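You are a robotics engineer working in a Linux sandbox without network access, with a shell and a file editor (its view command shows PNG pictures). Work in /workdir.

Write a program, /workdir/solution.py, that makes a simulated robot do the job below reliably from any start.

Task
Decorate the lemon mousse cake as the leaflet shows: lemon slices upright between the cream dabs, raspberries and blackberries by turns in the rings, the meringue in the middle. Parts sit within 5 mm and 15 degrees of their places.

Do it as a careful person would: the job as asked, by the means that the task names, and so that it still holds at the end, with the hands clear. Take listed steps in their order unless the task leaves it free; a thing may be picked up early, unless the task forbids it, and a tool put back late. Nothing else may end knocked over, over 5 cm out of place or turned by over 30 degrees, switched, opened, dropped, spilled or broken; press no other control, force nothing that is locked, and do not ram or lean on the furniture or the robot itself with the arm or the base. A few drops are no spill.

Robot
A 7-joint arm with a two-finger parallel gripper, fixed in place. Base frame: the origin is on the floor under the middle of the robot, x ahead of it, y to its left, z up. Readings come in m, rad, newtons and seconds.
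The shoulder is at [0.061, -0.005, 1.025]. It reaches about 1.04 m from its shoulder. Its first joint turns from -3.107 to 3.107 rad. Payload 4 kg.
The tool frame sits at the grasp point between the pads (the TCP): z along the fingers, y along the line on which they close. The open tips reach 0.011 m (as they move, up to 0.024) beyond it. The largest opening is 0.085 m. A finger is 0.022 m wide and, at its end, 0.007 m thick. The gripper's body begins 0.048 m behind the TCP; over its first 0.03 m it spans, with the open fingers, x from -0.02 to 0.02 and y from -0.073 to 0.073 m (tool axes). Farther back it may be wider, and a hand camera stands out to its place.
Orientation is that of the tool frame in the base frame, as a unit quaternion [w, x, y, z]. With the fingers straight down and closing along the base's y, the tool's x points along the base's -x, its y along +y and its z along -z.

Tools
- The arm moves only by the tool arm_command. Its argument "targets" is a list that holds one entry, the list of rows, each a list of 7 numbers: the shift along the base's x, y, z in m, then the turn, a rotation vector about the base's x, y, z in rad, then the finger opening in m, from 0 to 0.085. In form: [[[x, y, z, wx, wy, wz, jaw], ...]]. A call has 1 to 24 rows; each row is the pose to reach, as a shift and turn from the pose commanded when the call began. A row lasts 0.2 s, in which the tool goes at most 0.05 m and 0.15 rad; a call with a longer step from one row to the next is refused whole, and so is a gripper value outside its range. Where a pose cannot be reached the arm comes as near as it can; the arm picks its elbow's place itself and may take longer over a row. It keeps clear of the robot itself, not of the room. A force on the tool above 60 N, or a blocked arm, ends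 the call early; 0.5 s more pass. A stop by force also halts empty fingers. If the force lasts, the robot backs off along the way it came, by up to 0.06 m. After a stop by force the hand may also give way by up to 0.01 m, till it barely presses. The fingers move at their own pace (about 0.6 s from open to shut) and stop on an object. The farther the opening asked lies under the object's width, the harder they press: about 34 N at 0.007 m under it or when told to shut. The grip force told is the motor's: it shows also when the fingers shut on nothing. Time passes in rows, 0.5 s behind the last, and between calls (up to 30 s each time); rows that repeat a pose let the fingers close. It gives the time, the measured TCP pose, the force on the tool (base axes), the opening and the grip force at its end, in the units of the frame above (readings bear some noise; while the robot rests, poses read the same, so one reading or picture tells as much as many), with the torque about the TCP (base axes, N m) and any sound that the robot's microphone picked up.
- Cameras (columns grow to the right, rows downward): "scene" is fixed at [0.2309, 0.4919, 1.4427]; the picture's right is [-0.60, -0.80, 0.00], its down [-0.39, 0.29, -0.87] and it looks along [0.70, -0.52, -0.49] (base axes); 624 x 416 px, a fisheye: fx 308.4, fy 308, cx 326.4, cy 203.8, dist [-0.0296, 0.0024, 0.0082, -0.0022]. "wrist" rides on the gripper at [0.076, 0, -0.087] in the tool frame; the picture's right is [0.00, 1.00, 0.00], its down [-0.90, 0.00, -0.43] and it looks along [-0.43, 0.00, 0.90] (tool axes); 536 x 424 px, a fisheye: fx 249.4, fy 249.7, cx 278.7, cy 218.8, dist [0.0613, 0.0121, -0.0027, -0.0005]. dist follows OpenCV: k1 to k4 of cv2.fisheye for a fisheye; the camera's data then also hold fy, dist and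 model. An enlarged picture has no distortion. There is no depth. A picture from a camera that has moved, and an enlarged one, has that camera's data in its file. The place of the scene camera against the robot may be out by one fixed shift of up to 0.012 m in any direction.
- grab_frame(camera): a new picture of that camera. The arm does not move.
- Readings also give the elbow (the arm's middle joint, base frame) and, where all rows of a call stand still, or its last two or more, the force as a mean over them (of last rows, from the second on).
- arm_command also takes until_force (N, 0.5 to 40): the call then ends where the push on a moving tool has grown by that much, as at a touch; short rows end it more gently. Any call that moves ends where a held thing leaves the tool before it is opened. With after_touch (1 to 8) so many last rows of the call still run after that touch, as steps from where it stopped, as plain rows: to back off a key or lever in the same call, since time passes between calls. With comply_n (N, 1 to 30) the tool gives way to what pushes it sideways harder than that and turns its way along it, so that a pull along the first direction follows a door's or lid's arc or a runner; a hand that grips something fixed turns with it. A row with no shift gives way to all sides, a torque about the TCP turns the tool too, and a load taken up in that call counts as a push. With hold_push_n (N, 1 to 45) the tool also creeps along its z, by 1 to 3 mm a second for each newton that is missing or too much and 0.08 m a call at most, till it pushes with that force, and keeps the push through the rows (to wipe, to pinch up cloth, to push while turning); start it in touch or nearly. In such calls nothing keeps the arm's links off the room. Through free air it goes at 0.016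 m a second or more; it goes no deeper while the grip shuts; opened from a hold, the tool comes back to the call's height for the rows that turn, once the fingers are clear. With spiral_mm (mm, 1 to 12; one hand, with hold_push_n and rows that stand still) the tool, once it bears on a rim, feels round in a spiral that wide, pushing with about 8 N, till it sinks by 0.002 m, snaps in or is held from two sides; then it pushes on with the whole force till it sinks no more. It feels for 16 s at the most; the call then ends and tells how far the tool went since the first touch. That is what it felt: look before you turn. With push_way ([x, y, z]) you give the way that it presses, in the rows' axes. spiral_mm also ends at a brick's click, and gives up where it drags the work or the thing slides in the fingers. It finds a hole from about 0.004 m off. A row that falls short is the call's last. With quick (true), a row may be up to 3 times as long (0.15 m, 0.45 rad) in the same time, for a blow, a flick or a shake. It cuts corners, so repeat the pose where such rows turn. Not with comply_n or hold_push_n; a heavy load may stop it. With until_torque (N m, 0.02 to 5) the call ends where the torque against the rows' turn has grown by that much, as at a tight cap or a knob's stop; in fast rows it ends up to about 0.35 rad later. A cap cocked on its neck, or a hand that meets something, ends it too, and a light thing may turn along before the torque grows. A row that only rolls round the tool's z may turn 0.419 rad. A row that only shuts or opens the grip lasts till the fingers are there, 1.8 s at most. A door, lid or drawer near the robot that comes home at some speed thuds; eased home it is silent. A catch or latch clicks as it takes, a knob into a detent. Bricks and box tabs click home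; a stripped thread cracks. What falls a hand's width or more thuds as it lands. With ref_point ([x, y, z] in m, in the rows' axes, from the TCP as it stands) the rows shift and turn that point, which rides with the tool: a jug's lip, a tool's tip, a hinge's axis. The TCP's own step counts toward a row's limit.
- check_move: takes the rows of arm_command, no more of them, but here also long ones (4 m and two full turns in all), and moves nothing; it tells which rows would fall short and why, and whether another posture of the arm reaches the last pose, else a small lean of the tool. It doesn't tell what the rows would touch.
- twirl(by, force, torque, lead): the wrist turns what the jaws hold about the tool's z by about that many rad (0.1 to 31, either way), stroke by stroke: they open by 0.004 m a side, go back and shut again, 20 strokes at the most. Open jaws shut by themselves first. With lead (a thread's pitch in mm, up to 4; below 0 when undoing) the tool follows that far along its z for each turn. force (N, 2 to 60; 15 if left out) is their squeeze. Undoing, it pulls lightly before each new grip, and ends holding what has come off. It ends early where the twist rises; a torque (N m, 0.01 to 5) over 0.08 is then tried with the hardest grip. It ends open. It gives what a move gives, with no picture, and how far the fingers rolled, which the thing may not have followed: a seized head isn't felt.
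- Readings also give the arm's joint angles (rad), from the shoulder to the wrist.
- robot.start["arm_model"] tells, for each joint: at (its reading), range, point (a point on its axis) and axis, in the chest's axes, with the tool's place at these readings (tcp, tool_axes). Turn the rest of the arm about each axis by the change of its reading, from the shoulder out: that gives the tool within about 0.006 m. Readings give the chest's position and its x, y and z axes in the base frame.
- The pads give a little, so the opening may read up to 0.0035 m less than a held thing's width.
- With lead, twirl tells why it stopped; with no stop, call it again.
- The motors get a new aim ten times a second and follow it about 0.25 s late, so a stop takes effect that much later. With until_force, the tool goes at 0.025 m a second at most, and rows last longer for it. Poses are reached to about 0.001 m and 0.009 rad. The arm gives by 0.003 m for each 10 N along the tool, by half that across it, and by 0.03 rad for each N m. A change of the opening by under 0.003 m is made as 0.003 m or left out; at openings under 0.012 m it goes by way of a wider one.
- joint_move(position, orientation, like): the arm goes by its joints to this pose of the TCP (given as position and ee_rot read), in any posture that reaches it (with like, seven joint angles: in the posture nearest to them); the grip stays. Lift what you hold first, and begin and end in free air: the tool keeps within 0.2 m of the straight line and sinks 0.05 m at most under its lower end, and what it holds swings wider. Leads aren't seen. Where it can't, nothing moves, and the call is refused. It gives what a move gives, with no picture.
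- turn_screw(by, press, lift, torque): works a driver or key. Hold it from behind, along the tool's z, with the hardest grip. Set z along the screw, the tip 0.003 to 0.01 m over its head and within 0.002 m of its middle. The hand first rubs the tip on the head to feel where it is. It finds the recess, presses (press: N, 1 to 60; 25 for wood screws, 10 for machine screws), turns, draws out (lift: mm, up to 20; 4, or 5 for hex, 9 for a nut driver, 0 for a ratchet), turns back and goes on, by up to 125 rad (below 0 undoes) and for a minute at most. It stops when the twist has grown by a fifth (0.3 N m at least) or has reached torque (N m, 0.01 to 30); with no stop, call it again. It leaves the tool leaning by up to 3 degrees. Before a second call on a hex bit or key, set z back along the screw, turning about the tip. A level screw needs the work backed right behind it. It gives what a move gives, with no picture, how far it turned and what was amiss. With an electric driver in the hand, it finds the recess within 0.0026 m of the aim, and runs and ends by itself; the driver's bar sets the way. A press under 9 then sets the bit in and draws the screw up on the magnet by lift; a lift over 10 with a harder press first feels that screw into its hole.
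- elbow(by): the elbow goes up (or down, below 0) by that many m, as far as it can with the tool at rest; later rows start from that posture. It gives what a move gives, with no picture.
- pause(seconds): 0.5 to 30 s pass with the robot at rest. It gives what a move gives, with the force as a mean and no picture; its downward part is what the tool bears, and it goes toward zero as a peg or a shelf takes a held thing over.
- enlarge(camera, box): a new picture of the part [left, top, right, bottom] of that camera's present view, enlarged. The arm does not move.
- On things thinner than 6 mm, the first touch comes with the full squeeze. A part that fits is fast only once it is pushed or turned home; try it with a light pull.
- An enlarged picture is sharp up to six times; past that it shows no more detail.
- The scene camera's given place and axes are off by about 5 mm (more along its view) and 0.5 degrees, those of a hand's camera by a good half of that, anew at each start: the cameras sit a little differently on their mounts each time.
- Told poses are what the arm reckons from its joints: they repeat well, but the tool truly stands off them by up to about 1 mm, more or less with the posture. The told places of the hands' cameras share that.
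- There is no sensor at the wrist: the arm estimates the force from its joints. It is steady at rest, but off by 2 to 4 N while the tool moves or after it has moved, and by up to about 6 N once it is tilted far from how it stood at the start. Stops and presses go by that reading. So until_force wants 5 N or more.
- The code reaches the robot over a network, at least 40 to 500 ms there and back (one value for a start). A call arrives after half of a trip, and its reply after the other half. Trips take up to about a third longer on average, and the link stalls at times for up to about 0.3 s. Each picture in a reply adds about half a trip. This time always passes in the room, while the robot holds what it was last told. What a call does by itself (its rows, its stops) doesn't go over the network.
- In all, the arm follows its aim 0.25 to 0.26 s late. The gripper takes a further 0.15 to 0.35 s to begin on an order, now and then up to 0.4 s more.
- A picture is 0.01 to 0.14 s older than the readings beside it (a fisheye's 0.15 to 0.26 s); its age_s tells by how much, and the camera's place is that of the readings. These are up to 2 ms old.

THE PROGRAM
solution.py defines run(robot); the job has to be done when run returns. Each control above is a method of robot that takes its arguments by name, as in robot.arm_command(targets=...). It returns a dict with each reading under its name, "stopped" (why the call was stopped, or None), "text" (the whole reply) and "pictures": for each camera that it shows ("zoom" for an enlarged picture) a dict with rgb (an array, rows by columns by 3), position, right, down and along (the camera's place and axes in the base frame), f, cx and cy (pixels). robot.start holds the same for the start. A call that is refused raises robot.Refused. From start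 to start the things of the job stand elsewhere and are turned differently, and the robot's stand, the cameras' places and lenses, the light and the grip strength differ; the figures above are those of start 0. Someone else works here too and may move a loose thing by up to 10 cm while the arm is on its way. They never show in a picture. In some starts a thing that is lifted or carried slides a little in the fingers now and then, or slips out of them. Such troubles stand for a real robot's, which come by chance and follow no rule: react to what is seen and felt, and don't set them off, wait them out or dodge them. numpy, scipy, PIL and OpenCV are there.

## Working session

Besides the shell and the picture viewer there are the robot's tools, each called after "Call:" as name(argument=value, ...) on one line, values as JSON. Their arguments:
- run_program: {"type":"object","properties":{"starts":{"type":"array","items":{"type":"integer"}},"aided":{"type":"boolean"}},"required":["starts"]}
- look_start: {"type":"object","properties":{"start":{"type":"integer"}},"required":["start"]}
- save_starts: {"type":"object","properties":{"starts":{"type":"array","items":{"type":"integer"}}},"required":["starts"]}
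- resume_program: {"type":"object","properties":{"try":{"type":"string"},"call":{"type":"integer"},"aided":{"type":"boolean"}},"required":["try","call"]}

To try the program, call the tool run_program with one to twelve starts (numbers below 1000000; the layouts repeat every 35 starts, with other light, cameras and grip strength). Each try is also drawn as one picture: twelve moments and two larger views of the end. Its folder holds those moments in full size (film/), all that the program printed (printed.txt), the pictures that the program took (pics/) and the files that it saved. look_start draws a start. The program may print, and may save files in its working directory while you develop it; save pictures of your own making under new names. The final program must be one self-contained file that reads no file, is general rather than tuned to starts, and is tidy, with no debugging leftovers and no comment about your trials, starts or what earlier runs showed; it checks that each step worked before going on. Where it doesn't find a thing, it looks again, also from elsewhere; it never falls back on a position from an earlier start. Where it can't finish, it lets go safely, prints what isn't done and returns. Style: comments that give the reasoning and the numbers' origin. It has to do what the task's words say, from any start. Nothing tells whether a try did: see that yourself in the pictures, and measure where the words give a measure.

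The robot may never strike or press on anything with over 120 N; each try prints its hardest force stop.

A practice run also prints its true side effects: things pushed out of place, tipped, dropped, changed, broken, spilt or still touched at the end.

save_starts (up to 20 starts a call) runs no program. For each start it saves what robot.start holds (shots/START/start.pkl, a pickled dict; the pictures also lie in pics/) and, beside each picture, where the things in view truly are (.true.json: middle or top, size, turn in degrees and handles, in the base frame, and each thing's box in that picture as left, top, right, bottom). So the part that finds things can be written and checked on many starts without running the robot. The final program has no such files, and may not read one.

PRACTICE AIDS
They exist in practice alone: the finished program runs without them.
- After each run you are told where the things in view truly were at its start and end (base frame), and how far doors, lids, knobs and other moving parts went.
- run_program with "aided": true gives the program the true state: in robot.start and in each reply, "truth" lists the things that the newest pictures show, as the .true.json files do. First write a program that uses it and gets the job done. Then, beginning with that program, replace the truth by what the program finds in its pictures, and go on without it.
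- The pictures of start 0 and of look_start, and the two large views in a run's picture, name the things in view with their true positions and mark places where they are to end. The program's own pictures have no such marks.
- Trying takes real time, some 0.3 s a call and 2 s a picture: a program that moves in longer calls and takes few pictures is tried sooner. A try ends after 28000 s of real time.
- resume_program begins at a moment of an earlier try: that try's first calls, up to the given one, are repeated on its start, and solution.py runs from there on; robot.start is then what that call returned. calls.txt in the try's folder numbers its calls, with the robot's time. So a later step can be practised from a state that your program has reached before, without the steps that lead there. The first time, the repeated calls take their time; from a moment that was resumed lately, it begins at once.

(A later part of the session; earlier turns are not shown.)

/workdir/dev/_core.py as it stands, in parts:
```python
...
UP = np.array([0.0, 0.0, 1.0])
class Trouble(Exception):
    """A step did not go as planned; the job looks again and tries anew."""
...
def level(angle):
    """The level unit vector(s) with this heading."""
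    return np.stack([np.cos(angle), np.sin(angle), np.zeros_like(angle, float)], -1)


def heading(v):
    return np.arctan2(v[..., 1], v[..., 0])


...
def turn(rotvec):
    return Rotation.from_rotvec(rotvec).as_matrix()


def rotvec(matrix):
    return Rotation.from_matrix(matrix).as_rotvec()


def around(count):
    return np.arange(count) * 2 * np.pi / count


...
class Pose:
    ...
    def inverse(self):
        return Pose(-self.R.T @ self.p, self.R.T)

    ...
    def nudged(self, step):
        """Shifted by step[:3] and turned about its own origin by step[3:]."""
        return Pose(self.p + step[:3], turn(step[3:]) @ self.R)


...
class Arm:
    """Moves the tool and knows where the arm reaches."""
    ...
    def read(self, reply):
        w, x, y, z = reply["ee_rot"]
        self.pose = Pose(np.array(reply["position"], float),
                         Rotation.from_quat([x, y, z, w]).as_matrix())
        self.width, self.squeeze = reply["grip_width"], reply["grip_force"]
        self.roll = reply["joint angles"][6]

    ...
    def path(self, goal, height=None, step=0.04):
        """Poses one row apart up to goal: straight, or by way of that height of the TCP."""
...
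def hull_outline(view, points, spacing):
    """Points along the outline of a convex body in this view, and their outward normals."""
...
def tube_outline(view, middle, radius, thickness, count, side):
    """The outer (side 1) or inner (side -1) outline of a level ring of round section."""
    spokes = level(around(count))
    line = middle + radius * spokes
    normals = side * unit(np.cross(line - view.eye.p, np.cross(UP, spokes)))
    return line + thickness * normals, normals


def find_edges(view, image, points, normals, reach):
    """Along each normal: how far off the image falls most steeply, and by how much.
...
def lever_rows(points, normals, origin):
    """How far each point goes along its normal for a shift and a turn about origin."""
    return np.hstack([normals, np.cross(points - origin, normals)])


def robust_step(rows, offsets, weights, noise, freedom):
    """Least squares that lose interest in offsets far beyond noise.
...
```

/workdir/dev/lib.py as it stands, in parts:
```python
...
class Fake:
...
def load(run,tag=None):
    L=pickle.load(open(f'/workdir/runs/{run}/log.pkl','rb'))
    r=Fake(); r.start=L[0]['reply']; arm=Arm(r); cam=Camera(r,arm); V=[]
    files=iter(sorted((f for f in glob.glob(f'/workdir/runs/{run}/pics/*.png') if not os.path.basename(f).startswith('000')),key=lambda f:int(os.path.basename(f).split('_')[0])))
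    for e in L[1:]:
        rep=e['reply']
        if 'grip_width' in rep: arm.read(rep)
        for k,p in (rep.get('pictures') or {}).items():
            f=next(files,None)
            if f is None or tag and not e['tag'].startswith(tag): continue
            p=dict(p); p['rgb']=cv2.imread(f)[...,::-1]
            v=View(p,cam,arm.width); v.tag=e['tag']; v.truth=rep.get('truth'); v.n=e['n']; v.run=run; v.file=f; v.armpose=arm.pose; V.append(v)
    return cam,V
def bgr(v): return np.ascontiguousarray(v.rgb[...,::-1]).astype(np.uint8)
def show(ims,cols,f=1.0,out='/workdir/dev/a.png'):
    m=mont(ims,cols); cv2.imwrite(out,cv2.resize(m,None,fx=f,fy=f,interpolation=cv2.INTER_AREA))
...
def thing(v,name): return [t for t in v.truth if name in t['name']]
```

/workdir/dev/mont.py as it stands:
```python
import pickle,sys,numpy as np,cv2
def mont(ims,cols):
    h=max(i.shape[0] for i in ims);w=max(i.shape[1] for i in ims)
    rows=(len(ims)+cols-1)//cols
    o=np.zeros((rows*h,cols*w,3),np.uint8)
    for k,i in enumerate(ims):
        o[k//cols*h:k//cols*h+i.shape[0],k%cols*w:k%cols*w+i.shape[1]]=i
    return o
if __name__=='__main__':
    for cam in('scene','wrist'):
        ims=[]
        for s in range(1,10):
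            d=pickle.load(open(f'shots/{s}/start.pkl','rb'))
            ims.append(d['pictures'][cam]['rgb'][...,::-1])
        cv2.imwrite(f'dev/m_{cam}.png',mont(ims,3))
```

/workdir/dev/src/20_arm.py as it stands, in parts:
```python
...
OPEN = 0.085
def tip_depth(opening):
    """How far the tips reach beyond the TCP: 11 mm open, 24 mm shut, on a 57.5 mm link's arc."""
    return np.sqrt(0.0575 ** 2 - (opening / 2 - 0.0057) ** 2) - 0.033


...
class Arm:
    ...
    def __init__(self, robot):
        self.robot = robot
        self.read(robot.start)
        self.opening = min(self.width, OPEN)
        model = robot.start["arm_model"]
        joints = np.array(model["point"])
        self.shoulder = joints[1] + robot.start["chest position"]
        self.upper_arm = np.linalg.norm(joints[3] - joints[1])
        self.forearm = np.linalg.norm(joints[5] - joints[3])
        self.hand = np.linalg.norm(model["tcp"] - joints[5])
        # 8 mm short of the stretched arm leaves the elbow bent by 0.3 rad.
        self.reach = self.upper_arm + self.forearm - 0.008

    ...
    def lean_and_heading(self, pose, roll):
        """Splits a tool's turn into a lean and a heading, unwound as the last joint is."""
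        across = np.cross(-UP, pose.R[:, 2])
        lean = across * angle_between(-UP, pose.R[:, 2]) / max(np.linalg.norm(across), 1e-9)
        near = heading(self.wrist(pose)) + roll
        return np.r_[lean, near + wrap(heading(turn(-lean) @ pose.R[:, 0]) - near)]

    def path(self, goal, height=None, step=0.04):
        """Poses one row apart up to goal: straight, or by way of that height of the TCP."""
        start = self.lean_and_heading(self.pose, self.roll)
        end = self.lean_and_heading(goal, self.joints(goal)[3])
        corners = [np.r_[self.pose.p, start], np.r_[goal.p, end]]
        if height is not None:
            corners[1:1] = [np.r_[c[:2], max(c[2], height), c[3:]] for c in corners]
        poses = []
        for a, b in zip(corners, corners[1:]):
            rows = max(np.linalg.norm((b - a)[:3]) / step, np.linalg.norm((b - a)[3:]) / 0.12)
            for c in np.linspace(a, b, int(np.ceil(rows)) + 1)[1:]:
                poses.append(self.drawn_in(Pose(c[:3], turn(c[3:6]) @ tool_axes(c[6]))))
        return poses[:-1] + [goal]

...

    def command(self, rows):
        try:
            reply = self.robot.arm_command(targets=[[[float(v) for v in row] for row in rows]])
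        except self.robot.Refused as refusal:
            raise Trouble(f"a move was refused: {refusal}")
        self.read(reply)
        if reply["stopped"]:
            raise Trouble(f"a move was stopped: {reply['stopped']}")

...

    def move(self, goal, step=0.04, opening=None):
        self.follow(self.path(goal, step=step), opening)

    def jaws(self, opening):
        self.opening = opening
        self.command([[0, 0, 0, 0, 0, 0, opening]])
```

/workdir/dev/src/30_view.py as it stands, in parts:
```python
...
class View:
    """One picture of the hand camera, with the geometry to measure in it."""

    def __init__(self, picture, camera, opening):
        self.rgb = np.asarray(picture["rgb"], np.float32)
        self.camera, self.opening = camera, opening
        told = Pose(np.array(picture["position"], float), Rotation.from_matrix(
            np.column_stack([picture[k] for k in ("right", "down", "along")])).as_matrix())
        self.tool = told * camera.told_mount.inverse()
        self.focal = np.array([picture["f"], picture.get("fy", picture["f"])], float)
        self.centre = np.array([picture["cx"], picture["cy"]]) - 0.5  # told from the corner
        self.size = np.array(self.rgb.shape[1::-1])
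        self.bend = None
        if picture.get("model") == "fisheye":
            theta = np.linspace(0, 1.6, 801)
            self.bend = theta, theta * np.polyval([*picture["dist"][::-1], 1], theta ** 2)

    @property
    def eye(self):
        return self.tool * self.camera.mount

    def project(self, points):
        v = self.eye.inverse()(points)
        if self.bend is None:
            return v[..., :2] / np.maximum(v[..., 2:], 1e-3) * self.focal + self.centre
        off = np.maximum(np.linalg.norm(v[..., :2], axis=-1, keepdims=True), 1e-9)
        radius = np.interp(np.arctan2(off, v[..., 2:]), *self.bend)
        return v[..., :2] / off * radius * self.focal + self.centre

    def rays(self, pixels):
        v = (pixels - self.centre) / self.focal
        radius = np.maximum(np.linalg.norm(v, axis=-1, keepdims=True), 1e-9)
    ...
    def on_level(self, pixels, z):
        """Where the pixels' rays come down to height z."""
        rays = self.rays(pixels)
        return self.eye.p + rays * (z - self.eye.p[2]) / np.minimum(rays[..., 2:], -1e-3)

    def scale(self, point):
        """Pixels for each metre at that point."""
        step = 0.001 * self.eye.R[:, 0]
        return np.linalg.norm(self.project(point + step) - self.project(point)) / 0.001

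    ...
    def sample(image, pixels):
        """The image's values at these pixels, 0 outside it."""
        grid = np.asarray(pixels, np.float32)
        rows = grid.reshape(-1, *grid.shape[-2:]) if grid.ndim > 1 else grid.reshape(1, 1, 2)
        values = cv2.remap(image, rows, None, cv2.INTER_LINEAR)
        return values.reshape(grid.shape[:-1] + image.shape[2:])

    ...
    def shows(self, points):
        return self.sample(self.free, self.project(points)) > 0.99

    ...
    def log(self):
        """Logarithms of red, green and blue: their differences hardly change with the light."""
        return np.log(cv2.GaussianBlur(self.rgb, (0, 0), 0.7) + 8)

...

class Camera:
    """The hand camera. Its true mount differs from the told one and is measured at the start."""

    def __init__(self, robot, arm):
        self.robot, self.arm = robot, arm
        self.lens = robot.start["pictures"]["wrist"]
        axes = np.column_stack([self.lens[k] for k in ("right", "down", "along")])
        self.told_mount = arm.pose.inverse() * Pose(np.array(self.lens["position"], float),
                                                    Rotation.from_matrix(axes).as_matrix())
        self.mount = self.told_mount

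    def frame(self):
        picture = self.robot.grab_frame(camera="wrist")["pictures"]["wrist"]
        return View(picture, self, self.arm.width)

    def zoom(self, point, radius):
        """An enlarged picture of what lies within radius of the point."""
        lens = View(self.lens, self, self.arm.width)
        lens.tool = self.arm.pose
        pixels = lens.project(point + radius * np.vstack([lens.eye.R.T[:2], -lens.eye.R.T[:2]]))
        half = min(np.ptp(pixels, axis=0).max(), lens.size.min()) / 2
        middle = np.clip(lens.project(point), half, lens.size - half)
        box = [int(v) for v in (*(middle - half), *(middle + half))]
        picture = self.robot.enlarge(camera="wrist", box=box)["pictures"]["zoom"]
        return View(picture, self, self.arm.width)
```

View /workdir/dev/a.png

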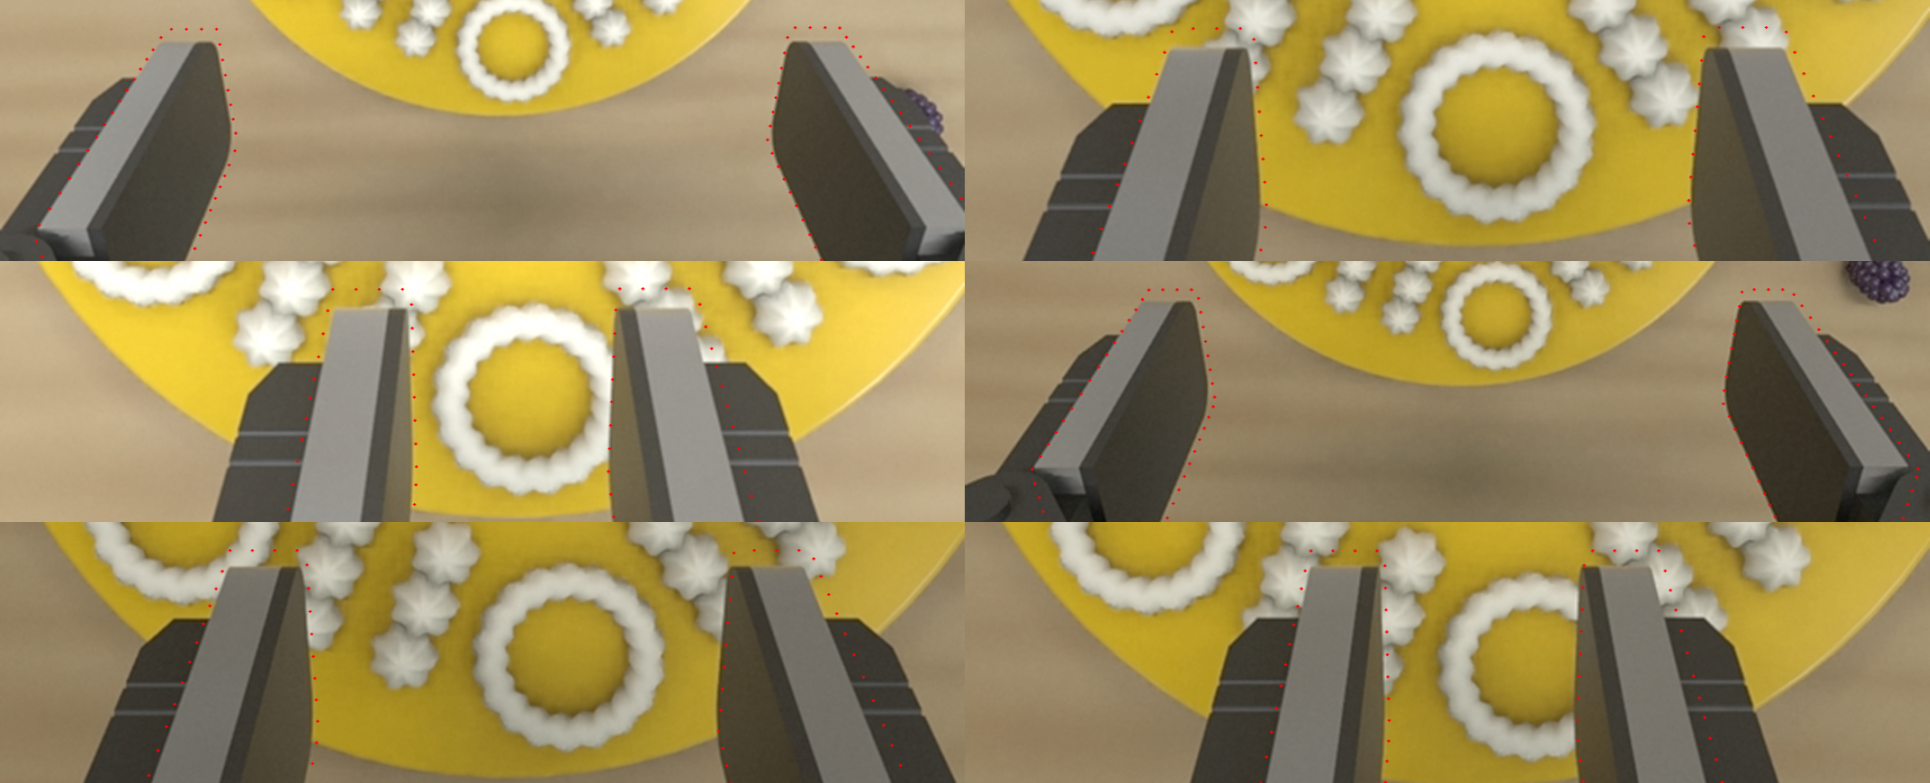

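```bash
cd /workdir/dev; cat > t_cmd.py <<'E'
from lib import *
for r in ['012_start0','012_start23']:
    L=pickle.load(open(f'/workdir/runs/{r}/log.pkl','rb'))
    f=Fake(); f.start=L[0]['reply']; arm=Arm(f); cam=Camera(f,arm); cmd=arm.pose; rows=[]; ms=[]
    print(cam.told_mount.p, rotvec(cam.told_mount.R))
    last=None
    for e in L[1:]:
        if e['call']=='arm_command':
            cmd=cmd.nudged(np.array(e['kw']['targets'][0][-1][:6])); arm.read(e['reply']); last=None
        elif last is None:
            p=list(e['reply']['pictures'].values())[0]; eye=Pose(np.array(p['position']),np.column_stack([p[k] for k in('right','down','along')]))
            rows.append((cmd,arm.pose,eye)); ms.append((arm.pose.inverse()*eye)); last=1
    m=Pose(np.mean([x.p for x in ms],0),Rotation.from_matrix([x.R for x in ms]).mean().as_matrix()); print(m.p,np.std([x.p for x in ms],0)*1e3,rotvec(m.R))
    for c,a,eye in rows[:22]:
        t=eye*m.inverse(); print('cam-cmd',np.round((t.p-c.p)*1e3,2),np.round(rotvec(t.R@c.R.T)*1e3,1),'  read-cam',np.round((a.p-t.p)*1e3,2),np.round(rotvec(a.R@t.R.T)*1e3,1))
E
python t_cmd.py
```

```text
[ 0.076   0.0009 -0.0867] [-0.3516 -0.3478  1.5425]
[ 0.0761  0.0013 -0.087 ] [0.1351 0.1996 0.1594] [-0.3476 -0.3485  1.5429]
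cam-cmd [-0.27  0.15 -0.38] [-1.8  4.1 -3.1]   read-cam [-0.03 -0.07 -0.04] [-2.1  0.7  0. ]
cam-cmd [ 0.44 -0.25  0.13] [-1.4  1.4 -2.2]   read-cam [-0.11  0.13  0.01] [-0.5  1.4 -0.3]
cam-cmd [-0.04 -0.41 -0.51] [-0.9 -0.6 -4.2]   read-cam [-0.14  0.04  0.03] [-1.8  0.5 -0.7]
cam-cmd [-0.   -0.28 -0.13] [-0.6 -1.  -4.2]   read-cam [-0.18 -0.08  0.06] [ 0.5 -0.3 -0.5]
cam-cmd [-0.05 -0.39 -0.23] [-0.6 -0.9  4.4]   read-cam [-0.03  0.02  0.16] [-0.4 -1.3 -0.3]
cam-cmd [ 0.06 -0.38 -0.23] [-0.5 -1.   4.4]   read-cam [-0.14  0.01  0.16] [-0.4 -1.3 -0.3]
cam-cmd [ 0.64 -0.05 -0.5 ] [ 3.5 -1.6 -3.9]   read-cam [-0.26 -0.14 -0.05] [-0.2  2.9  0.5]
cam-cmd [-0.59 -0.19 -0.05] [-1.   0.8  3.2]   read-cam [ 0.11  0.01 -0.22] [-1.4 -0.7  0.1]
cam-cmd [ 0.18 -0.11  0.23] [-2.4 -0.4  3.3]   read-cam [ 0.06 -0.15  0.04] [0.4 1.1 1.8]
cam-cmd [0.07 0.07 0.51] [-1.2 -0.4  3.3]   read-cam [-0.03 -0.05 -0.12] [ 0.5 -0.3  0.2]
cam-cmd [-0.06 -0.16 -0.4 ] [-5.6 -1.9  3. ]   read-cam [ 0.06  0.1  -0.32] [-0.1  1.4  0.6]
cam-cmd [ 0.27 -0.6  -0.31] [ 2.2 -6.1  1.4]   read-cam [-0.22 -0.06 -0.12] [-0.7  0.7  1.3]
cam-cmd [-0.13 -0.07  0.21] [-2.4 -3.5 -3.8]   read-cam [ 0.26 -0.04 -0.26] [ 0.4  2.2 -0.7]
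cam-cmd [ 0.29 -0.13 -0.43] [ 0.3 -0.7 -0.1]   read-cam [ 0.07  0.22 -0.12] [-0.4 -0.6 -1.1]
cam-cmd [-0.28 -0.34 -0.03] [ 1.1 -3.2 -2.2]   read-cam [-0.05 -0.38  0.06] [-1.4 -0.2 -0.3]
cam-cmd [ 0.18 -0.66 -0.42] [-2.5 -0.2  1.6]   read-cam [0.32 0.23 0.14] [1.  0.1 0.3]
cam-cmd [ 0.43 -0.23 -0.36] [-3.8  0.6  2.2]   read-cam [0.   0.08 0.06] [ 0.9 -0.3 -0.5]
cam-cmd [-0.24 -0.03 -0.26] [-4.9  0.7  2. ]   read-cam [ 0.12 -0.43 -0.14] [ 0.9 -0.5 -0.3]
cam-cmd [ 0.41 -0.09 -0.48] [-1.9  0.8  2.8]   read-cam [-0.13  0.02 -0.03] [-0.5 -0.1  0.7]
cam-cmd [ 0.33 -0.19  0.25] [1.1 2.  2.5]   read-cam [ 0.06  0.27 -0.17] [ 1.1 -1.4 -0. ]
cam-cmd [-0.03 -0.69 -0.41] [0.3 0.7 2.1]   read-cam [ 0.07  0.32 -0.03] [ 0.1 -0.6  0.2]
cam-cmd [ 0.24 -0.17 -0.33] [-1.1 -0.4  1.9]   read-cam [-0.03 -0.19 -0.02] [-0.1 -0.5  0.2]
[ 0.0763  0.001  -0.0869] [-0.3483 -0.3491  1.5432]
[ 0.0761  0.0013 -0.087 ] [0.1217 0.1894 0.1267] [-0.3496 -0.3492  1.5434]
cam-cmd [-0.01 -0.51  0.4 ] [ 1.9 -1.  -0.1]   read-cam [-0.13  0.08 -0.03] [-0.3 -1.3 -1.3]
cam-cmd [ 0.01 -0.71 -0.17] [-2.2  3.8 -0.1]   read-cam [-0.04  0.03 -0.11] [ 0.2 -0.2  0.8]
cam-cmd [-0.78 -0.65 -0.39] [-1.2 -4.3 -0.8]   read-cam [ 0.15  0.05 -0.22] [ 1.2 -0.1  0.9]
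cam-cmd [-0.12 -0.19 -0.71] [-1.4  0.9 -0.5]   read-cam [-0.11  0.09 -0.  ] [-0.8  0.2  0.9]
cam-cmd [-0.12 -0.2  -0.81] [-1.5  0.9 -0.6]   read-cam [-0.11  0.1  -0.01] [-0.7  0.2  0.9]
cam-cmd [-0.12 -0.2  -0.71] [-1.5  0.9 -0.6]   read-cam [-0.11  0.1  -0.01] [-0.7  0.2  0.9]
cam-cmd [-0.12 -0.35 -0.31] [ 3.7  3.2 -1.9]   read-cam [-0.13 -0.13 -0.17] [ 0.3 -1.9 -0.6]
cam-cmd [-0.04 -0.14  0.02] [-0.2 -1.2 -1.1]   read-cam [ 0.04 -0.1  -0.13] [ 0.1 -1.   0.8]
cam-cmd [-0.27 -0.24  0.42] [-2.  -4.  -1.5]   read-cam [0.02 0.14 0.11] [-0.1 -0.5 -1.9]
cam-cmd [-0.29 -0.35 -0.11] [ 1.8  0.  -4.6]   read-cam [-0.12  0.18  0.07] [-0.3 -0.4 -0.6]
cam-cmd [-0.25 -0.77 -0.45] [ 1.3  0.8 -3. ]   read-cam [0.04 0.05 0.08] [-0.5 -0.3  0.7]
cam-cmd [-0.05 -0.43  0.35] [ 2.3  2.5 -1.6]   read-cam [ 0.01 -0.03  0.1 ] [-0.4 -0.7  0.7]
cam-cmd [-0.41 -0.06 -0.65] [1.3 2.2 1. ]   read-cam [-0.06 -0.05 -0.03] [-0.6  0.2 -0.9]
cam-cmd [ 0.02 -0.55 -0.18] [0.4 2.7 1. ]   read-cam [ 0.01 -0.07 -0.03] [-0.6 -0.1 -0.1]
cam-cmd [-0.01 -0.45 -0.06] [-2.8  1.7  0.6]   read-cam [-0.04 -0.01 -0.09] [ 0.3 -0.4 -0.2]
cam-cmd [-0.37 -0.7  -0.22] [-1.2  2.4 -0.6]   read-cam [-0.25 -0.1   0.14] [-0.1  1.6 -0.6]
cam-cmd [-0.52 -0.52  0.1 ] [ 2.3 -0.9  0.4]   read-cam [ 0.2  -0.07  0.15] [ 0.  -0.8 -1.2]
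cam-cmd [-0.62 -0.35  0.09] [3.2 2.3 2.1]   read-cam [ 0.19 -0.26  0.08] [-0.9 -0.1 -0.5]
cam-cmd [ 0.24 -0.42 -0.08] [-2.4  3.5 -0.8]   read-cam [-0.19 -0.14 -0.22] [-0.4 -0.9  0.7]
cam-cmd [-0.74 -0.67 -0.13] [ 0.1 -1.2 -0.9]   read-cam [ 0.13  0.17 -0.14] [ 0.5  0.1 -0.3]
cam-cmd [0.1  0.03 0.16] [ 0.2  1.8 -1.2]   read-cam [-0.13 -0.03 -0.11] [ 0.2 -0.2  0.2]
cam-cmd [-0.04 -0.17  0.19] [ 0.3  4.6 -1.2]   read-cam [ 0.07 -0.14 -0.11] [ 0.1 -0.2  0.3]
```

```bash
cd /workdir/dev; python - <<'E'
s=open('src/30_view.py').read()
old=s[s.index("    def __init__(self, picture, camera, opening):"):s.index("        self.focal =")]
new='''    def __init__(self, picture, camera, opening):
        self.rgb = np.asarray(picture["rgb"], np.float32)
        self.camera, self.opening = camera, opening
        self.told = Pose(np.array(picture["position"], float), Rotation.from_matrix(
            np.column_stack([picture[k] for k in ("right", "down", "along")])).as_matrix())
'''
s=s.replace(old,new)
s=s.replace('''    @property
    def eye(self):
''','''    @property
    def tool(self):
        return self.told * self.camera.told_mount.inverse()

    @property
    def eye(self):
''')
old=s[s.index("class Camera:"):]
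new='''class Camera:
    """The hand camera. Its true mount differs from the told one and is measured at the start."""

    def __init__(self, robot, arm):
        self.robot, self.arm = robot, arm
        self.readings = []
        self.lens = self.view(robot.start["pictures"]["wrist"])
        self.mount = self.told_mount

    def view(self, picture):
        view = View(picture, self, self.arm.width)
        # The tool's pose is read with more noise than the camera's, so their relation is averaged.
        self.readings.append(self.arm.pose.inverse() * view.told)
        self.told_mount = Pose(np.mean([m.p for m in self.readings], 0), Rotation.from_matrix(
            np.array([m.R for m in self.readings])).mean().as_matrix())
        return view

    def frame(self):
        return self.view(self.robot.grab_frame(camera="wrist")["pictures"]["wrist"])

    def zoom(self, point, radius):
        """An enlarged picture of what lies within radius of the point."""
        lens = self.lens
        lens.told = self.arm.pose * self.told_mount
        pixels = lens.project(point + radius * np.vstack([lens.eye.R.T[:2], -lens.eye.R.T[:2]]))
        half = min(np.ptp(pixels, axis=0).max(), lens.size.min()) / 2
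        middle = np.clip(lens.project(point), half, lens.size - half)
        box = [int(v) for v in (*(middle - half), *(middle + half))]
        return self.view(self.robot.enlarge(camera="wrist", box=box)["pictures"]["zoom"])


'''
s=s.replace(old,new); open('src/30_view.py','w').write(s)
s=open('lib.py').read()
s=s.replace("v=View(p,cam,arm.width);","v=cam.view(p);"); open('lib.py','w').write(s)
s=open('src/20_arm.py').read()
s=s.replace("""        self.opening = min(self.width, OPEN)
""","""        self.aim, self.opening = self.pose, min(self.width, OPEN)
""")
old=s[s.index("    def command(self, rows):"):s.index("    def move(self")]
new='''    def command(self, poses):
        """One call. Its rows count from the pose last commanded, which self.aim keeps track of."""
        rows = [[*(pose.p - self.aim.p), *rotvec(pose.R @ self.aim.R.T), self.opening]
                for pose in poses]
        try:
            reply = self.robot.arm_command(targets=[[[float(v) for v in row] for row in rows]])
        except self.robot.Refused as refusal:
            raise Trouble(f"a move was refused: {refusal}")
        self.read(reply)
        miss = np.r_[self.pose.p - poses[-1].p, rotvec(self.pose.R @ poses[-1].R.T)]
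        if reply["stopped"] or np.linalg.norm(miss[:3]) > 0.005 or np.linalg.norm(miss[3:]) > 0.05:
            self.aim = self.pose
            raise Trouble(f"a move ended early: {reply['stopped'] or 'out of reach'}")
        # The arm stops some 0.3 mm off at random; only what persists is worth correcting.
        self.aim = poses[-1].nudged(0.25 * miss)

    def follow(self, poses, opening=None):
        """Runs through the poses and lets the arm settle for two rows at the last."""
        if opening is not None:
            self.opening = opening
        for first in range(0, len(poses), 22):
            batch = poses[first:first + 22]
            self.command(batch + batch[-1:] * 2)

'''
s=s.replace(old,new).replace("self.command([[0, 0, 0, 0, 0, 0, opening]])","self.command([self.aim])")
s=s.replace("start = self.lean_and_heading(self.pose, self.roll)","start = self.lean_and_heading(self.aim, self.roll)").replace("corners = [np.r_[self.pose.p, start]","corners = [np.r_[self.aim.p, start]")
open('src/20_arm.py','w').write(s)
E
python t_cake.py | tail -8 | grep -v cakef; cat > t_tip.py <<'E'
from lib import *
M=pickle.load(open('mounts.pkl','rb'))
g=np.array([.004,.011,0,0]) # corner r, half x, gap offset, tip offset
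def pad(v,side,g):
    a=np.linspace(0,np.pi/2,7); tip=tip_depth(v.opening)+g[3]
    xz=np.c_[g[1]-g[0]+g[0]*np.cos(a),tip-g[0]+g[0]*np.sin(a)]; xz=np.r_[xz,[[g[1],tip-.037]]]; xz=np.r_[xz,xz*[-1,1]]
    return np.vstack([np.c_[xz[:,0],np.full(len(xz),side*(v.opening/2+g[2]+t)),xz[:,1]] for t in(0,.007)])
def outl(v,g):
    P=[];N=[]
    for side in(1,-1):
        p,n=hull_outline(v,v.tool(pad(v,side,g)),.001); l=v.tool.inverse()(p); nl=n@v.tool.R
        k=(nl[:,1]*side<0.3)&(l[:,2]>tip_depth(v.opening)-.022); P.append(p[k]);N.append(n[k])
    return np.vstack(P),np.vstack(N)
for gg in (np.array([.004,.011,0,0]),np.array([.004,.011,0.0002,0]),np.array([.005,.011,0.0002,0])):
  print(gg)
  for r in M:
    cam,V=load(r,None); V=[v for v in V if v.tag=='tips']
    for v in V[1:3]:
        cam.mount=M[r][0]
        for reach in(.002,.0015,.001,.001):
            P,N=outl(v,gg); off,st=find_edges(v,v.log,P,N,reach); L=-lever_rows(P,N,v.eye.p); J=np.hstack([L[:,:3]@v.tool.R,L[:,3:]@v.tool.R])
            s=robust_step(J,off,1.*(st>.2),.0002,np.array([.003]*3+[0]*3)); cam.mount=cam.mount.nudged(s)
        print('  ',r,v.opening,np.round((cam.mount.p-M[r][0].p)*1e3,2),'res',np.round(np.median(np.abs(off))*1e3,3),'cake z %.4f'%(M[r][1].p[2]+(v.tool.R@(cam.mount.p-M[r][0].p))[2]),end='')
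    print()
E
python t_tip.py
```

```text
[0.5056 0.3867 0.8194] [0.505, 0.387, 0.784] -45.82 -46.0 [ 1.1888 -3.2719 -0.8284] [-0.3116 -0.1383 -0.1078]
[0.4767 0.4431 0.8186] [0.476, 0.443, 0.784] 147.82 148.0 [-0.5071  3.3986  1.9783] [ 0.356  -0.3375  0.1182]
[0.4755 0.4145 0.8189] [0.476, 0.414, 0.784] -36.45 -36.0 [ 1.1549 -3.2424 -7.5974] [-0.1077  0.287  -0.0782]
[0.5434 0.2514 0.8174] [0.544, 0.251, 0.784] -48.15 -48.0 [-2.7774  1.0974  3.6567] [-0.0308 -0.0452  0.1622]
[0.004 0.011 0.    0.   ]
   012_start0 0.0852 [-0.97  0.18  1.41] res 0.064 cake z 0.8178   012_start0 0.0424 [-1.27  0.23  2.07] res 0.053 cake z 0.8170
   012_start17 0.0851 [-0.8   0.06  1.16] res 0.086 cake z 0.8173   012_start17 0.0416 [-0.83  0.08  1.49] res 0.028 cake z 0.8170
   012_start23 0.0851 [-0.48  0.07  1.42] res 0.071 cake z 0.8174   012_start23 0.0422 [0.34 0.08 0.25] res 0.03 cake z 0.8188
   012_start25 0.0853 [ 0.26  0.04 -0.35] res 0.071 cake z 0.8178   012_start25 0.0415 [-0.13  0.05  0.56] res 0.045 cake z 0.8168
[0.004  0.011  0.0002 0.    ]
   012_start0 0.0852 [-0.55  0.17  0.94] res 0.069 cake z 0.8183   012_start0 0.0424 [-0.47  0.21  1.01] res 0.05 cake z 0.8183
   012_start17 0.0851 [-0.39  0.08  0.68] res 0.089 cake z 0.8179   012_start17 0.0416 [-0.08  0.12  0.35] res 0.046 cake z 0.8183
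   012_start23 0.0851 [-0.07  0.05  0.88] res 0.075 cake z 0.8181   012_start23 0.0422 [ 1.08  0.06 -0.97] res 0.015 cake z 0.8202
   012_start25 0.0853 [ 0.66  0.05 -0.81] res 0.072 cake z 0.8184   012_start25 0.0415 [ 0.59  0.08 -0.61] res 0.035 cake z 0.8182
[0.005  0.011  0.0002 0.    ]
   012_start0 0.0852 [-0.61  0.16  0.64] res 0.019 cake z 0.8186   012_start0 0.0424 [-0.62  0.21  0.7 ] res 0.008 cake z 0.8185
   012_start17 0.0851 [-0.46  0.1   0.36] res 0.026 cake z 0.8181   012_start17 0.0416 [-0.27  0.12  0.05] res 0.012 cake z 0.8185
   012_start23 0.0851 [-0.13  0.06  0.61] res 0.017 cake z 0.8183   012_start23 0.0422 [ 0.91  0.06 -1.27] res 0.034 cake z 0.8204
   012_start25 0.0853 [ 0.58  0.06 -1.07] res 0.013 cake z 0.8186   012_start25 0.0415 [ 0.49  0.09 -0.95] res 0.022 cake z 0.8185
```

```bash
cd /workdir/dev; cat > src/50_cake.py <<'E'
# ------------------------------------------------------------------ the cake

# The cake's frame has its origin in the middle of the glaze and its x along a slice's slot.
# The sizes were measured in hand-camera pictures from several sides.
CAKE_RADIUS, CAKE_HEIGHT, PLATE_RADIUS = 0.100, 0.078, 0.1165
RING_ORBIT, RING_RADIUS, CENTRE_RING_RADIUS, CREAM_RADIUS = 0.076, 0.0144, 0.0204, 0.0033
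SLOT_ORBIT, DAB_HEIGHT = 0.067, 0.010
RINGS = ([(np.zeros(3), CENTRE_RING_RADIUS)]
         + [(RING_ORBIT * level(a + np.pi / 6), RING_RADIUS) for a in around(6)])


def cake_edges(view, cake, reach):
    """The glaze's edges at the rim and the cream rings: points, normals, offsets, weights."""
    parts = [tube_outline(view, cake(-0.0013 * UP), CAKE_RADIUS, 0, 120, 1)]
    for middle, radius in RINGS:
        for side in (1, -1):
            points, normals = tube_outline(view, cake(middle + 0.0027 * UP), radius,
                                           CREAM_RADIUS, 36, side)
            parts.append((points, -normals))
    points, normals = map(np.vstack, zip(*parts))
    shown = view.shows(points)
    if shown.sum() < 60:
        raise Trouble("the cake is not in view")
    points, normals = points[shown], normals[shown]
    offsets, fall = find_edges(view, view.yellow, points, normals, reach)
    return points, normals, offsets, 1.0 * (fall > 0.15)


def fit_cake(view, cake, reaches=(0.006, 0.004, 0.002, 0.002), rise=0.0):
    """The cake's pose near this guess, or None. Its height may change by about rise."""
    noise = 0.0003 + 0.3 / view.scale(cake.p)
    try:
        for reach in reaches:
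            points, normals, offsets, weights = cake_edges(view, cake, reach)
            cake = cake.nudged(robust_step(lever_rows(points, normals, cake.p), offsets, weights,
                                           noise, np.array([0.01, 0.01, rise, 0, 0, 0.1])))
        _, _, offsets, weights = cake_edges(view, cake, 0.003)
    except Trouble:
        return None
    # Glare and the parts on the cake hide up to half of the edges; a wrong pose meets a fifth.
    fit_cake.quality = np.mean(weights * (np.abs(offsets) < 2 * noise))
    return cake if fit_cake.quality > 0.4 else None


def circle_through(points):
    """Middle and radius of the circle on which most of these points lie."""
    def circle(some):
        x, y, c = np.linalg.lstsq(np.c_[2 * some, np.ones(len(some))], np.sum(some ** 2, 1))[0]
        return np.array([x, y]), np.sqrt(max(c + x * x + y * y, 1e-9))

    def near(middle, radius):
        return np.abs(np.linalg.norm(points - middle, axis=1) - radius) < 0.012 * np.ptp(points)

    points, random = points - (mean := points.mean(0)), np.random.default_rng(0)
    on = max((near(*circle(random.choice(points, 3))) for _ in range(150)), key=np.sum)
    middle, radius = circle(points[on])
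    return middle + mean, radius


def find_cake(view):
    """A big yellow disc with the pattern of cream rings; its size tells how far down it is."""
    for threshold in (0.55, 0.65, 0.45):
        mask = np.uint8((view.yellow > threshold) * view.free)
        contours = cv2.findContours(mask, cv2.RETR_EXTERNAL, cv2.CHAIN_APPROX_NONE)[0]
        for contour in sorted((c for c in contours if len(c) > 150), key=len, reverse=True)[:3]:
            rim = view.on_level(contour[:, 0], view.eye.p[2] - 1) - view.eye.p
            middle, radius = circle_through(rim[:, :2])
            top = view.eye.p + np.r_[middle, -1] * CAKE_RADIUS / radius
            if not 0.12 < view.eye.p[2] - top[2] < 0.6:
                continue
            spokes = level(around(24))
            cream = np.vstack([m + r * spokes + 0.004 * UP for m, r in RINGS[1:]])
            glaze = np.vstack([m + 0.4 * r * spokes for m, r in RINGS[1:]])

            def contrast(cake):
                return (view.sample(view.yellow, view.project(cake(glaze))).sum()
                        - view.sample(view.yellow, view.project(cake(cream))).sum())

            guess = max((Pose(top, turn(yaw * UP)) for yaw in around(40) / 6), key=contrast)
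            cake = fit_cake(view, guess, rise=0.01)
            if cake is not None:
                return cake
    return None


def fingertip_edges(view, reach):
    """The outlines of the two pads: 22 mm wide, 7 mm thick, their corners rounded by 5 mm."""
    tip, arc = tip_depth(view.opening), np.linspace(0, np.pi / 2, 7)
    corner = np.c_[0.006 + 0.005 * np.cos(arc), tip - 0.005 + 0.005 * np.sin(arc)]
    face = np.vstack([corner, [0.011, tip - 0.037]])
    face = np.vstack([face, face * [-1, 1]])
    parts = []
    for side in (1, -1):
        pad = np.vstack([np.insert(face, 1, side * (view.opening / 2 + y), 1)
                         for y in (0.0002, 0.0072)])
        points, normals = hull_outline(view, view.tool(pad), 0.001)
        # Only towards the gap and the tip is there no finger behind the pad.
        clear = ((side * normals @ view.tool.R[:, 1] < 0.3)
                 & (view.tool.inverse()(points)[:, 2] > tip - 0.022))
        parts.append((points[clear], normals[clear]))
    points, normals = map(np.vstack, zip(*parts))
    offsets, change = find_edges(view, view.log, points, normals, reach)
    return points, normals, offsets, 1.0 * (change > 0.2)


def calibrate(camera, cake, cake_views, finger_view):
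    """Fits the camera's mount and the cake together, and returns the cake.

    The cake, seen from several sides, tells how the camera is turned. The fingertips tell
    where it sits, to a quarter of a millimetre. The mount is told to about 3 mm and 0.3 degrees.
    """
    freedom = np.array([0.01, 0.01, 0.01, 0, 0, 0.1] + [0.004] * 3 + [0.006] * 3)
    stages = [(reach, cake_views) for reach in (0.008, 0.005, 0.003, 0.002)]
    stages += [(reach, cake_views + [finger_view]) for reach in (0.002, 0.002, 0.0015)]
    for reach, views in stages:
        rows, offsets, weights = [], [], []
        for view in views:
            on_hand = view is finger_view
            points, normals, offset, weight = (fingertip_edges(view, reach) if on_hand
                                               else cake_edges(view, cake, reach))
            by_eye = -lever_rows(points, normals, view.eye.p)
            rows.append(np.hstack([lever_rows(points, normals, cake.p) * (not on_hand),
                                   by_eye[:, :3] @ view.tool.R, by_eye[:, 3:] @ view.tool.R]))
            offsets.append(offset)
            # The pads' edges are some ten times truer than those of piped cream.
            weights.append(weight * (100 if on_hand else 1))
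        step = robust_step(np.vstack(rows), np.concatenate(offsets), np.concatenate(weights),
                           0.0004, freedom)
        cake, camera.mount = cake.nudged(step[:6]), camera.mount.nudged(step[6:])
    return cake


E
cat >> lib.py <<'E'
def old(run,kind='fisheye'):
    L=pickle.load(open(f'/workdir/runs/{run}/log.pkl','rb'))
    r=Fake(); r.start=pickle.load(open('/workdir/shots/0/start.pkl','rb')); arm=Arm(r); cam=Camera(r,arm); V=[]
    for e in L:
        if (e['pic'].get('model')=='fisheye')==(kind=='fisheye'):
            v=View(e['pic'],cam,e['w']); v.truth=e['truth']; v.run=run; V.append(v)
    return cam,V
E
cat > t_find.py <<'E'
from lib import *
import time
M=pickle.load(open('mounts.pkl','rb'))
for r in M:
    cam,V=load(r); C=[v for v in V if v.tag=='cake']; T=[v for v in V if v.tag=='tips'][1]
    for sub in ((0,1,2,3,4),(0,1),(0,3),(1,2),(0,1,2)):
        cam.mount=cam.told_mount; c=find_cake(V[0]); c=calibrate(cam,c,[C[i] for i in sub],T)
        print(r,sub,np.round(c.p*1e3,1),round(np.degrees(heading(c.R[:,0])),2),np.round((cam.mount.p-cam.told_mount.p)*1e3,2),np.round(np.degrees(rotvec(cam.mount.R@cam.told_mount.R.T)),2))
ims=[]
for r in sorted(glob.glob('/workdir/runs/009*')):
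    cam,V=old(os.path.basename(r)); o=[]
    for v in V:
        t0=time.time(); c=find_cake(v); t=thing(v,'mousse')
        o.append('none' if c is None else '%.0f/%.2f'%(1e3*np.linalg.norm(c.p-[*t[0]['centre'][:2],.818]) if t else -1,fit_cake.quality))
    print(r[-10:],o,round(time.time()-t0,2))
    v=V[0]; C=np.array(thing(v,'mousse')[0]['centre']); g=np.arange(-.6,.6,.003); X,Y=np.meshgrid(g,g[:300]+.1)
    P=np.stack([C[0]+(X-Y)*.7071,C[1]+(-X-Y)*.7071,X*0+.744],-1)
    w=v.sample(v.warm,v.project(P)); ims.append(cv2.applyColorMap(np.uint8(np.clip((w+.2)*255/1.0,0,255)),cv2.COLORMAP_JET))
show(ims,4)
E
python t_find.py
```

```text
012_start0 (0, 1, 2, 3, 4) [505.5 386.7 818.5] 14.22 [ 0.47 -3.01 -0.3 ] [-0.25 -0.06 -0.12]
012_start0 (0, 1) [505.4 386.6 818.2] 14.17 [ 0.49 -2.84 -0.28] [-0.19 -0.07 -0.07]
012_start0 (0, 3) [505.5 386.2 818.3] 14.23 [ 0.59 -3.27 -0.17] [-0.33 -0.14 -0.18]
012_start0 (1, 2) [505.5 386.7 818.2] 14.22 [ 0.43 -2.97 -0.33] [-0.24 -0.03 -0.1 ]
012_start0 (0, 1, 2) [505.5 386.7 818.3] 14.21 [ 0.42 -2.95 -0.33] [-0.22 -0.03 -0.1 ]
012_start17 (0, 1, 2, 3, 4) [476.7 443.1 818.1] 27.77 [-1.09  3.59  2.24] [ 0.37 -0.26  0.16]
012_start17 (0, 1) [476.7 442.9 818.1] 27.73 [-1.08  3.66  2.25] [ 0.39 -0.27  0.18]
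012_start17 (0, 3) [476.7 442.5 817.9] 27.77 [-0.9   3.27  2.38] [ 0.26 -0.38  0.08]
012_start17 (1, 2) [476.6 443.1 818.2] 27.75 [-1.11  3.58  2.22] [ 0.37 -0.24  0.16]
012_start17 (0, 1, 2) [476.7 443.  818.1] 27.75 [-1.13  3.62  2.21] [ 0.38 -0.23  0.17]
012_start23 (0, 1, 2, 3, 4) [475.6 414.5 818.2] 23.57 [ 1.1  -3.16 -6.92] [-0.09  0.24 -0.08]
012_start23 (0, 1) [475.5 414.4 818.2] 23.53 [ 1.15 -3.01 -6.88] [-0.04  0.21 -0.05]
012_start23 (0, 3) [475.7 414.4 818.2] 23.58 [ 1.04 -3.31 -6.97] [-0.14  0.28 -0.12]
012_start23 (1, 2) [475.5 414.5 818.2] 23.56 [ 1.14 -3.14 -6.89] [-0.08  0.22 -0.08]
012_start23 (0, 1, 2) [475.5 414.4 818.2] 23.56 [ 1.13 -3.12 -6.9 ] [-0.07  0.23 -0.08]
012_start25 (0, 1, 2, 3, 4) [543.4 251.3 818.6] 11.83 [-2.16  1.21  2.62] [-0.02 -0.07  0.19]
012_start25 (0, 1) [543.5 251.3 818.7] 11.84 [-2.1   1.06  2.66] [-0.08 -0.11  0.16]
012_start25 (0, 3) [543.8 251.4 818.7] 11.83 [-2.31  1.15  2.49] [-0.05  0.03  0.18]
012_start25 (1, 2) [543.3 251.3 818.7] 11.84 [-2.18  1.2   2.6 ] [-0.03 -0.06  0.19]
012_start25 (0, 1, 2) [543.4 251.4 818.7] 11.83 [-2.15  1.21  2.63] [-0.03 -0.08  0.19]
009_start1 ['2/0.88', '1/0.99', '2/0.97', '2/0.93', '2/0.87', '2/0.91'] 0.04
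09_start10 ['2/0.84', '2/0.90', '3/0.87', '3/0.91', '2/0.84'] 0.04
009_start2 ['3/0.87', '2/0.94', '3/0.94', '3/0.96', '2/0.91', '2/0.93'] 0.04
009_start4 ['4/0.83', '4/0.93', '3/0.95', '5/0.89', '4/0.91'] 0.04
009_start6 ['5/0.75', '5/0.81', '6/0.91', '5/0.92', '5/0.84', '5/0.81'] 0.03
009_start7 ['6/0.93', '7/0.95'] 0.03
009_start8 ['5/0.88'] 0.04
009_start9 ['5/0.88', '4/0.95', '4/0.90'] 0.04
```

View /workdir/dev/a.png

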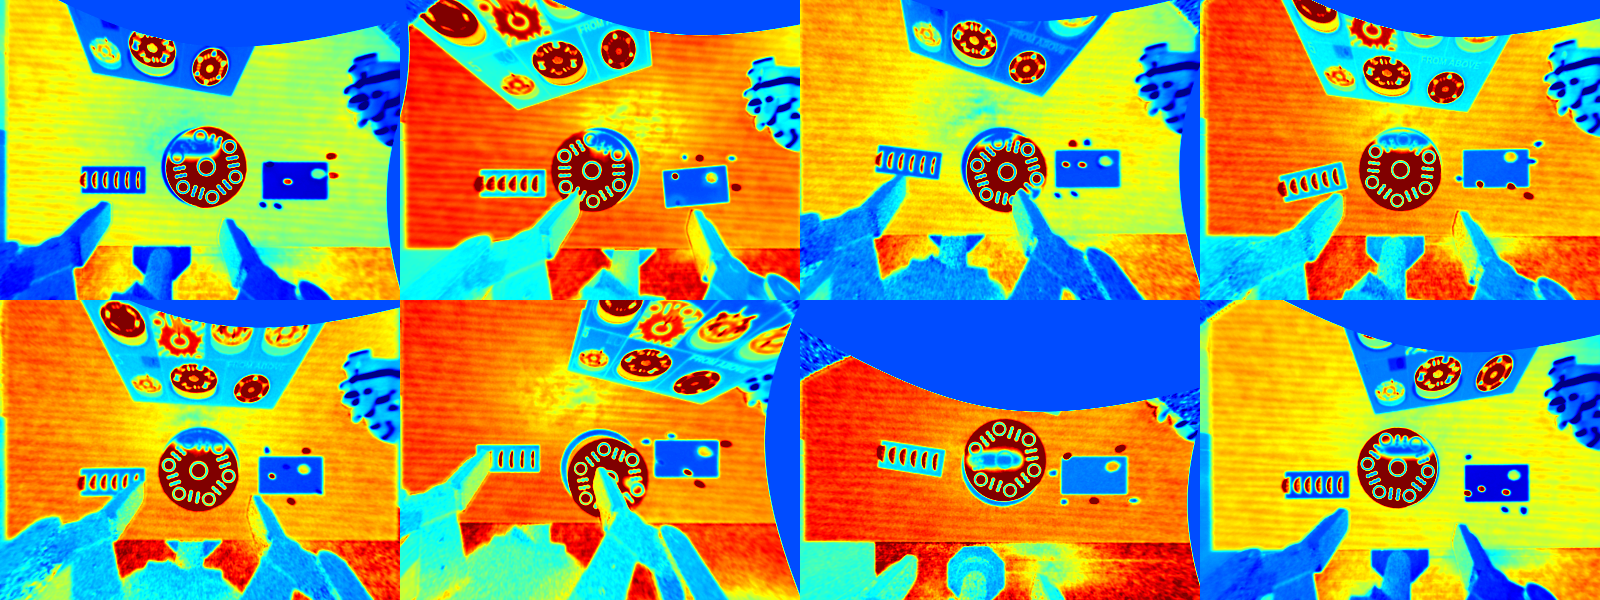

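```bash
cd /workdir/dev; python - <<'E'
s=open('src/30_view.py').read()
s=s.replace("return np.log(cv2.GaussianBlur(self.rgb, (0, 0), 0.7) + 8)","return np.log(cv2.GaussianBlur(self.rgb, (0, 0), 0.7) / self.camera.white + 8)")
s=s.replace("        self.readings = []\n","        self.readings = []\n        self.white = np.ones(3, np.float32)\n")
open('src/30_view.py','w').write(s)
s=open('src/50_cake.py').read()
s=s.replace('''        cake, camera.mount = cake.nudged(step[:6]), camera.mount.nudged(step[6:])
''','''        cake, camera.mount = cake.nudged(step[:6]), camera.mount.nudged(step[6:])
    # The top of the cream rings is as good as white, which gives the colour cast.
    tops = cake(np.vstack([m + r * level(around(24)) + 0.006 * UP for m, r in RINGS]))
    cream = np.median(np.vstack([view.sample(view.rgb, view.project(tops))[view.shows(tops)]
                                 for view in cake_views]), 0)
    camera.white = cream / cream.mean()
''')
open('src/50_cake.py','w').write(s)
E
cat >> lib.py <<'E'
def ready(run):
    cam,V=load(run); C=[v for v in V if v.tag=='cake']; T=[v for v in V if v.tag=='tips'][1]
    cake=calibrate(cam,find_cake(V[0]),C[1:3],T)
    for v in V:
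        for k in('log','yellow','warm','purple','free'): v.__dict__.pop(k,None)
    return cam,V,cake
def jet(x,a,b): return cv2.applyColorMap(np.uint8(np.clip((x-a)*255/(b-a),0,255)),cv2.COLORMAP_JET)
E
cat > t_p.py <<'E'
from lib import *
ims=[]
for r in ['012_start0','012_start23','012_start25']:
    cam,V,cake=ready(r); print(cam.white)
    P=[v for v in V if v.tag.startswith('part ')]
    sel=[V[2],P[1],[v for v in P if 'black' in v.tag][1],[v for v in P if 'mering' in v.tag][1]]
    ims+=[bgr(v) for v in sel[1:]]+[jet(sel[0].purple,-.3,.7),jet(sel[2].purple,-.3,.7),jet(sel[1].yellow,0,1)]
show(ims,6,.6)
E
python t_p.py
```

```text
[1.0311 1.0203 0.9486]
[1.0545 1.03   0.9155]
[1.0629 1.0454 0.8917]
```

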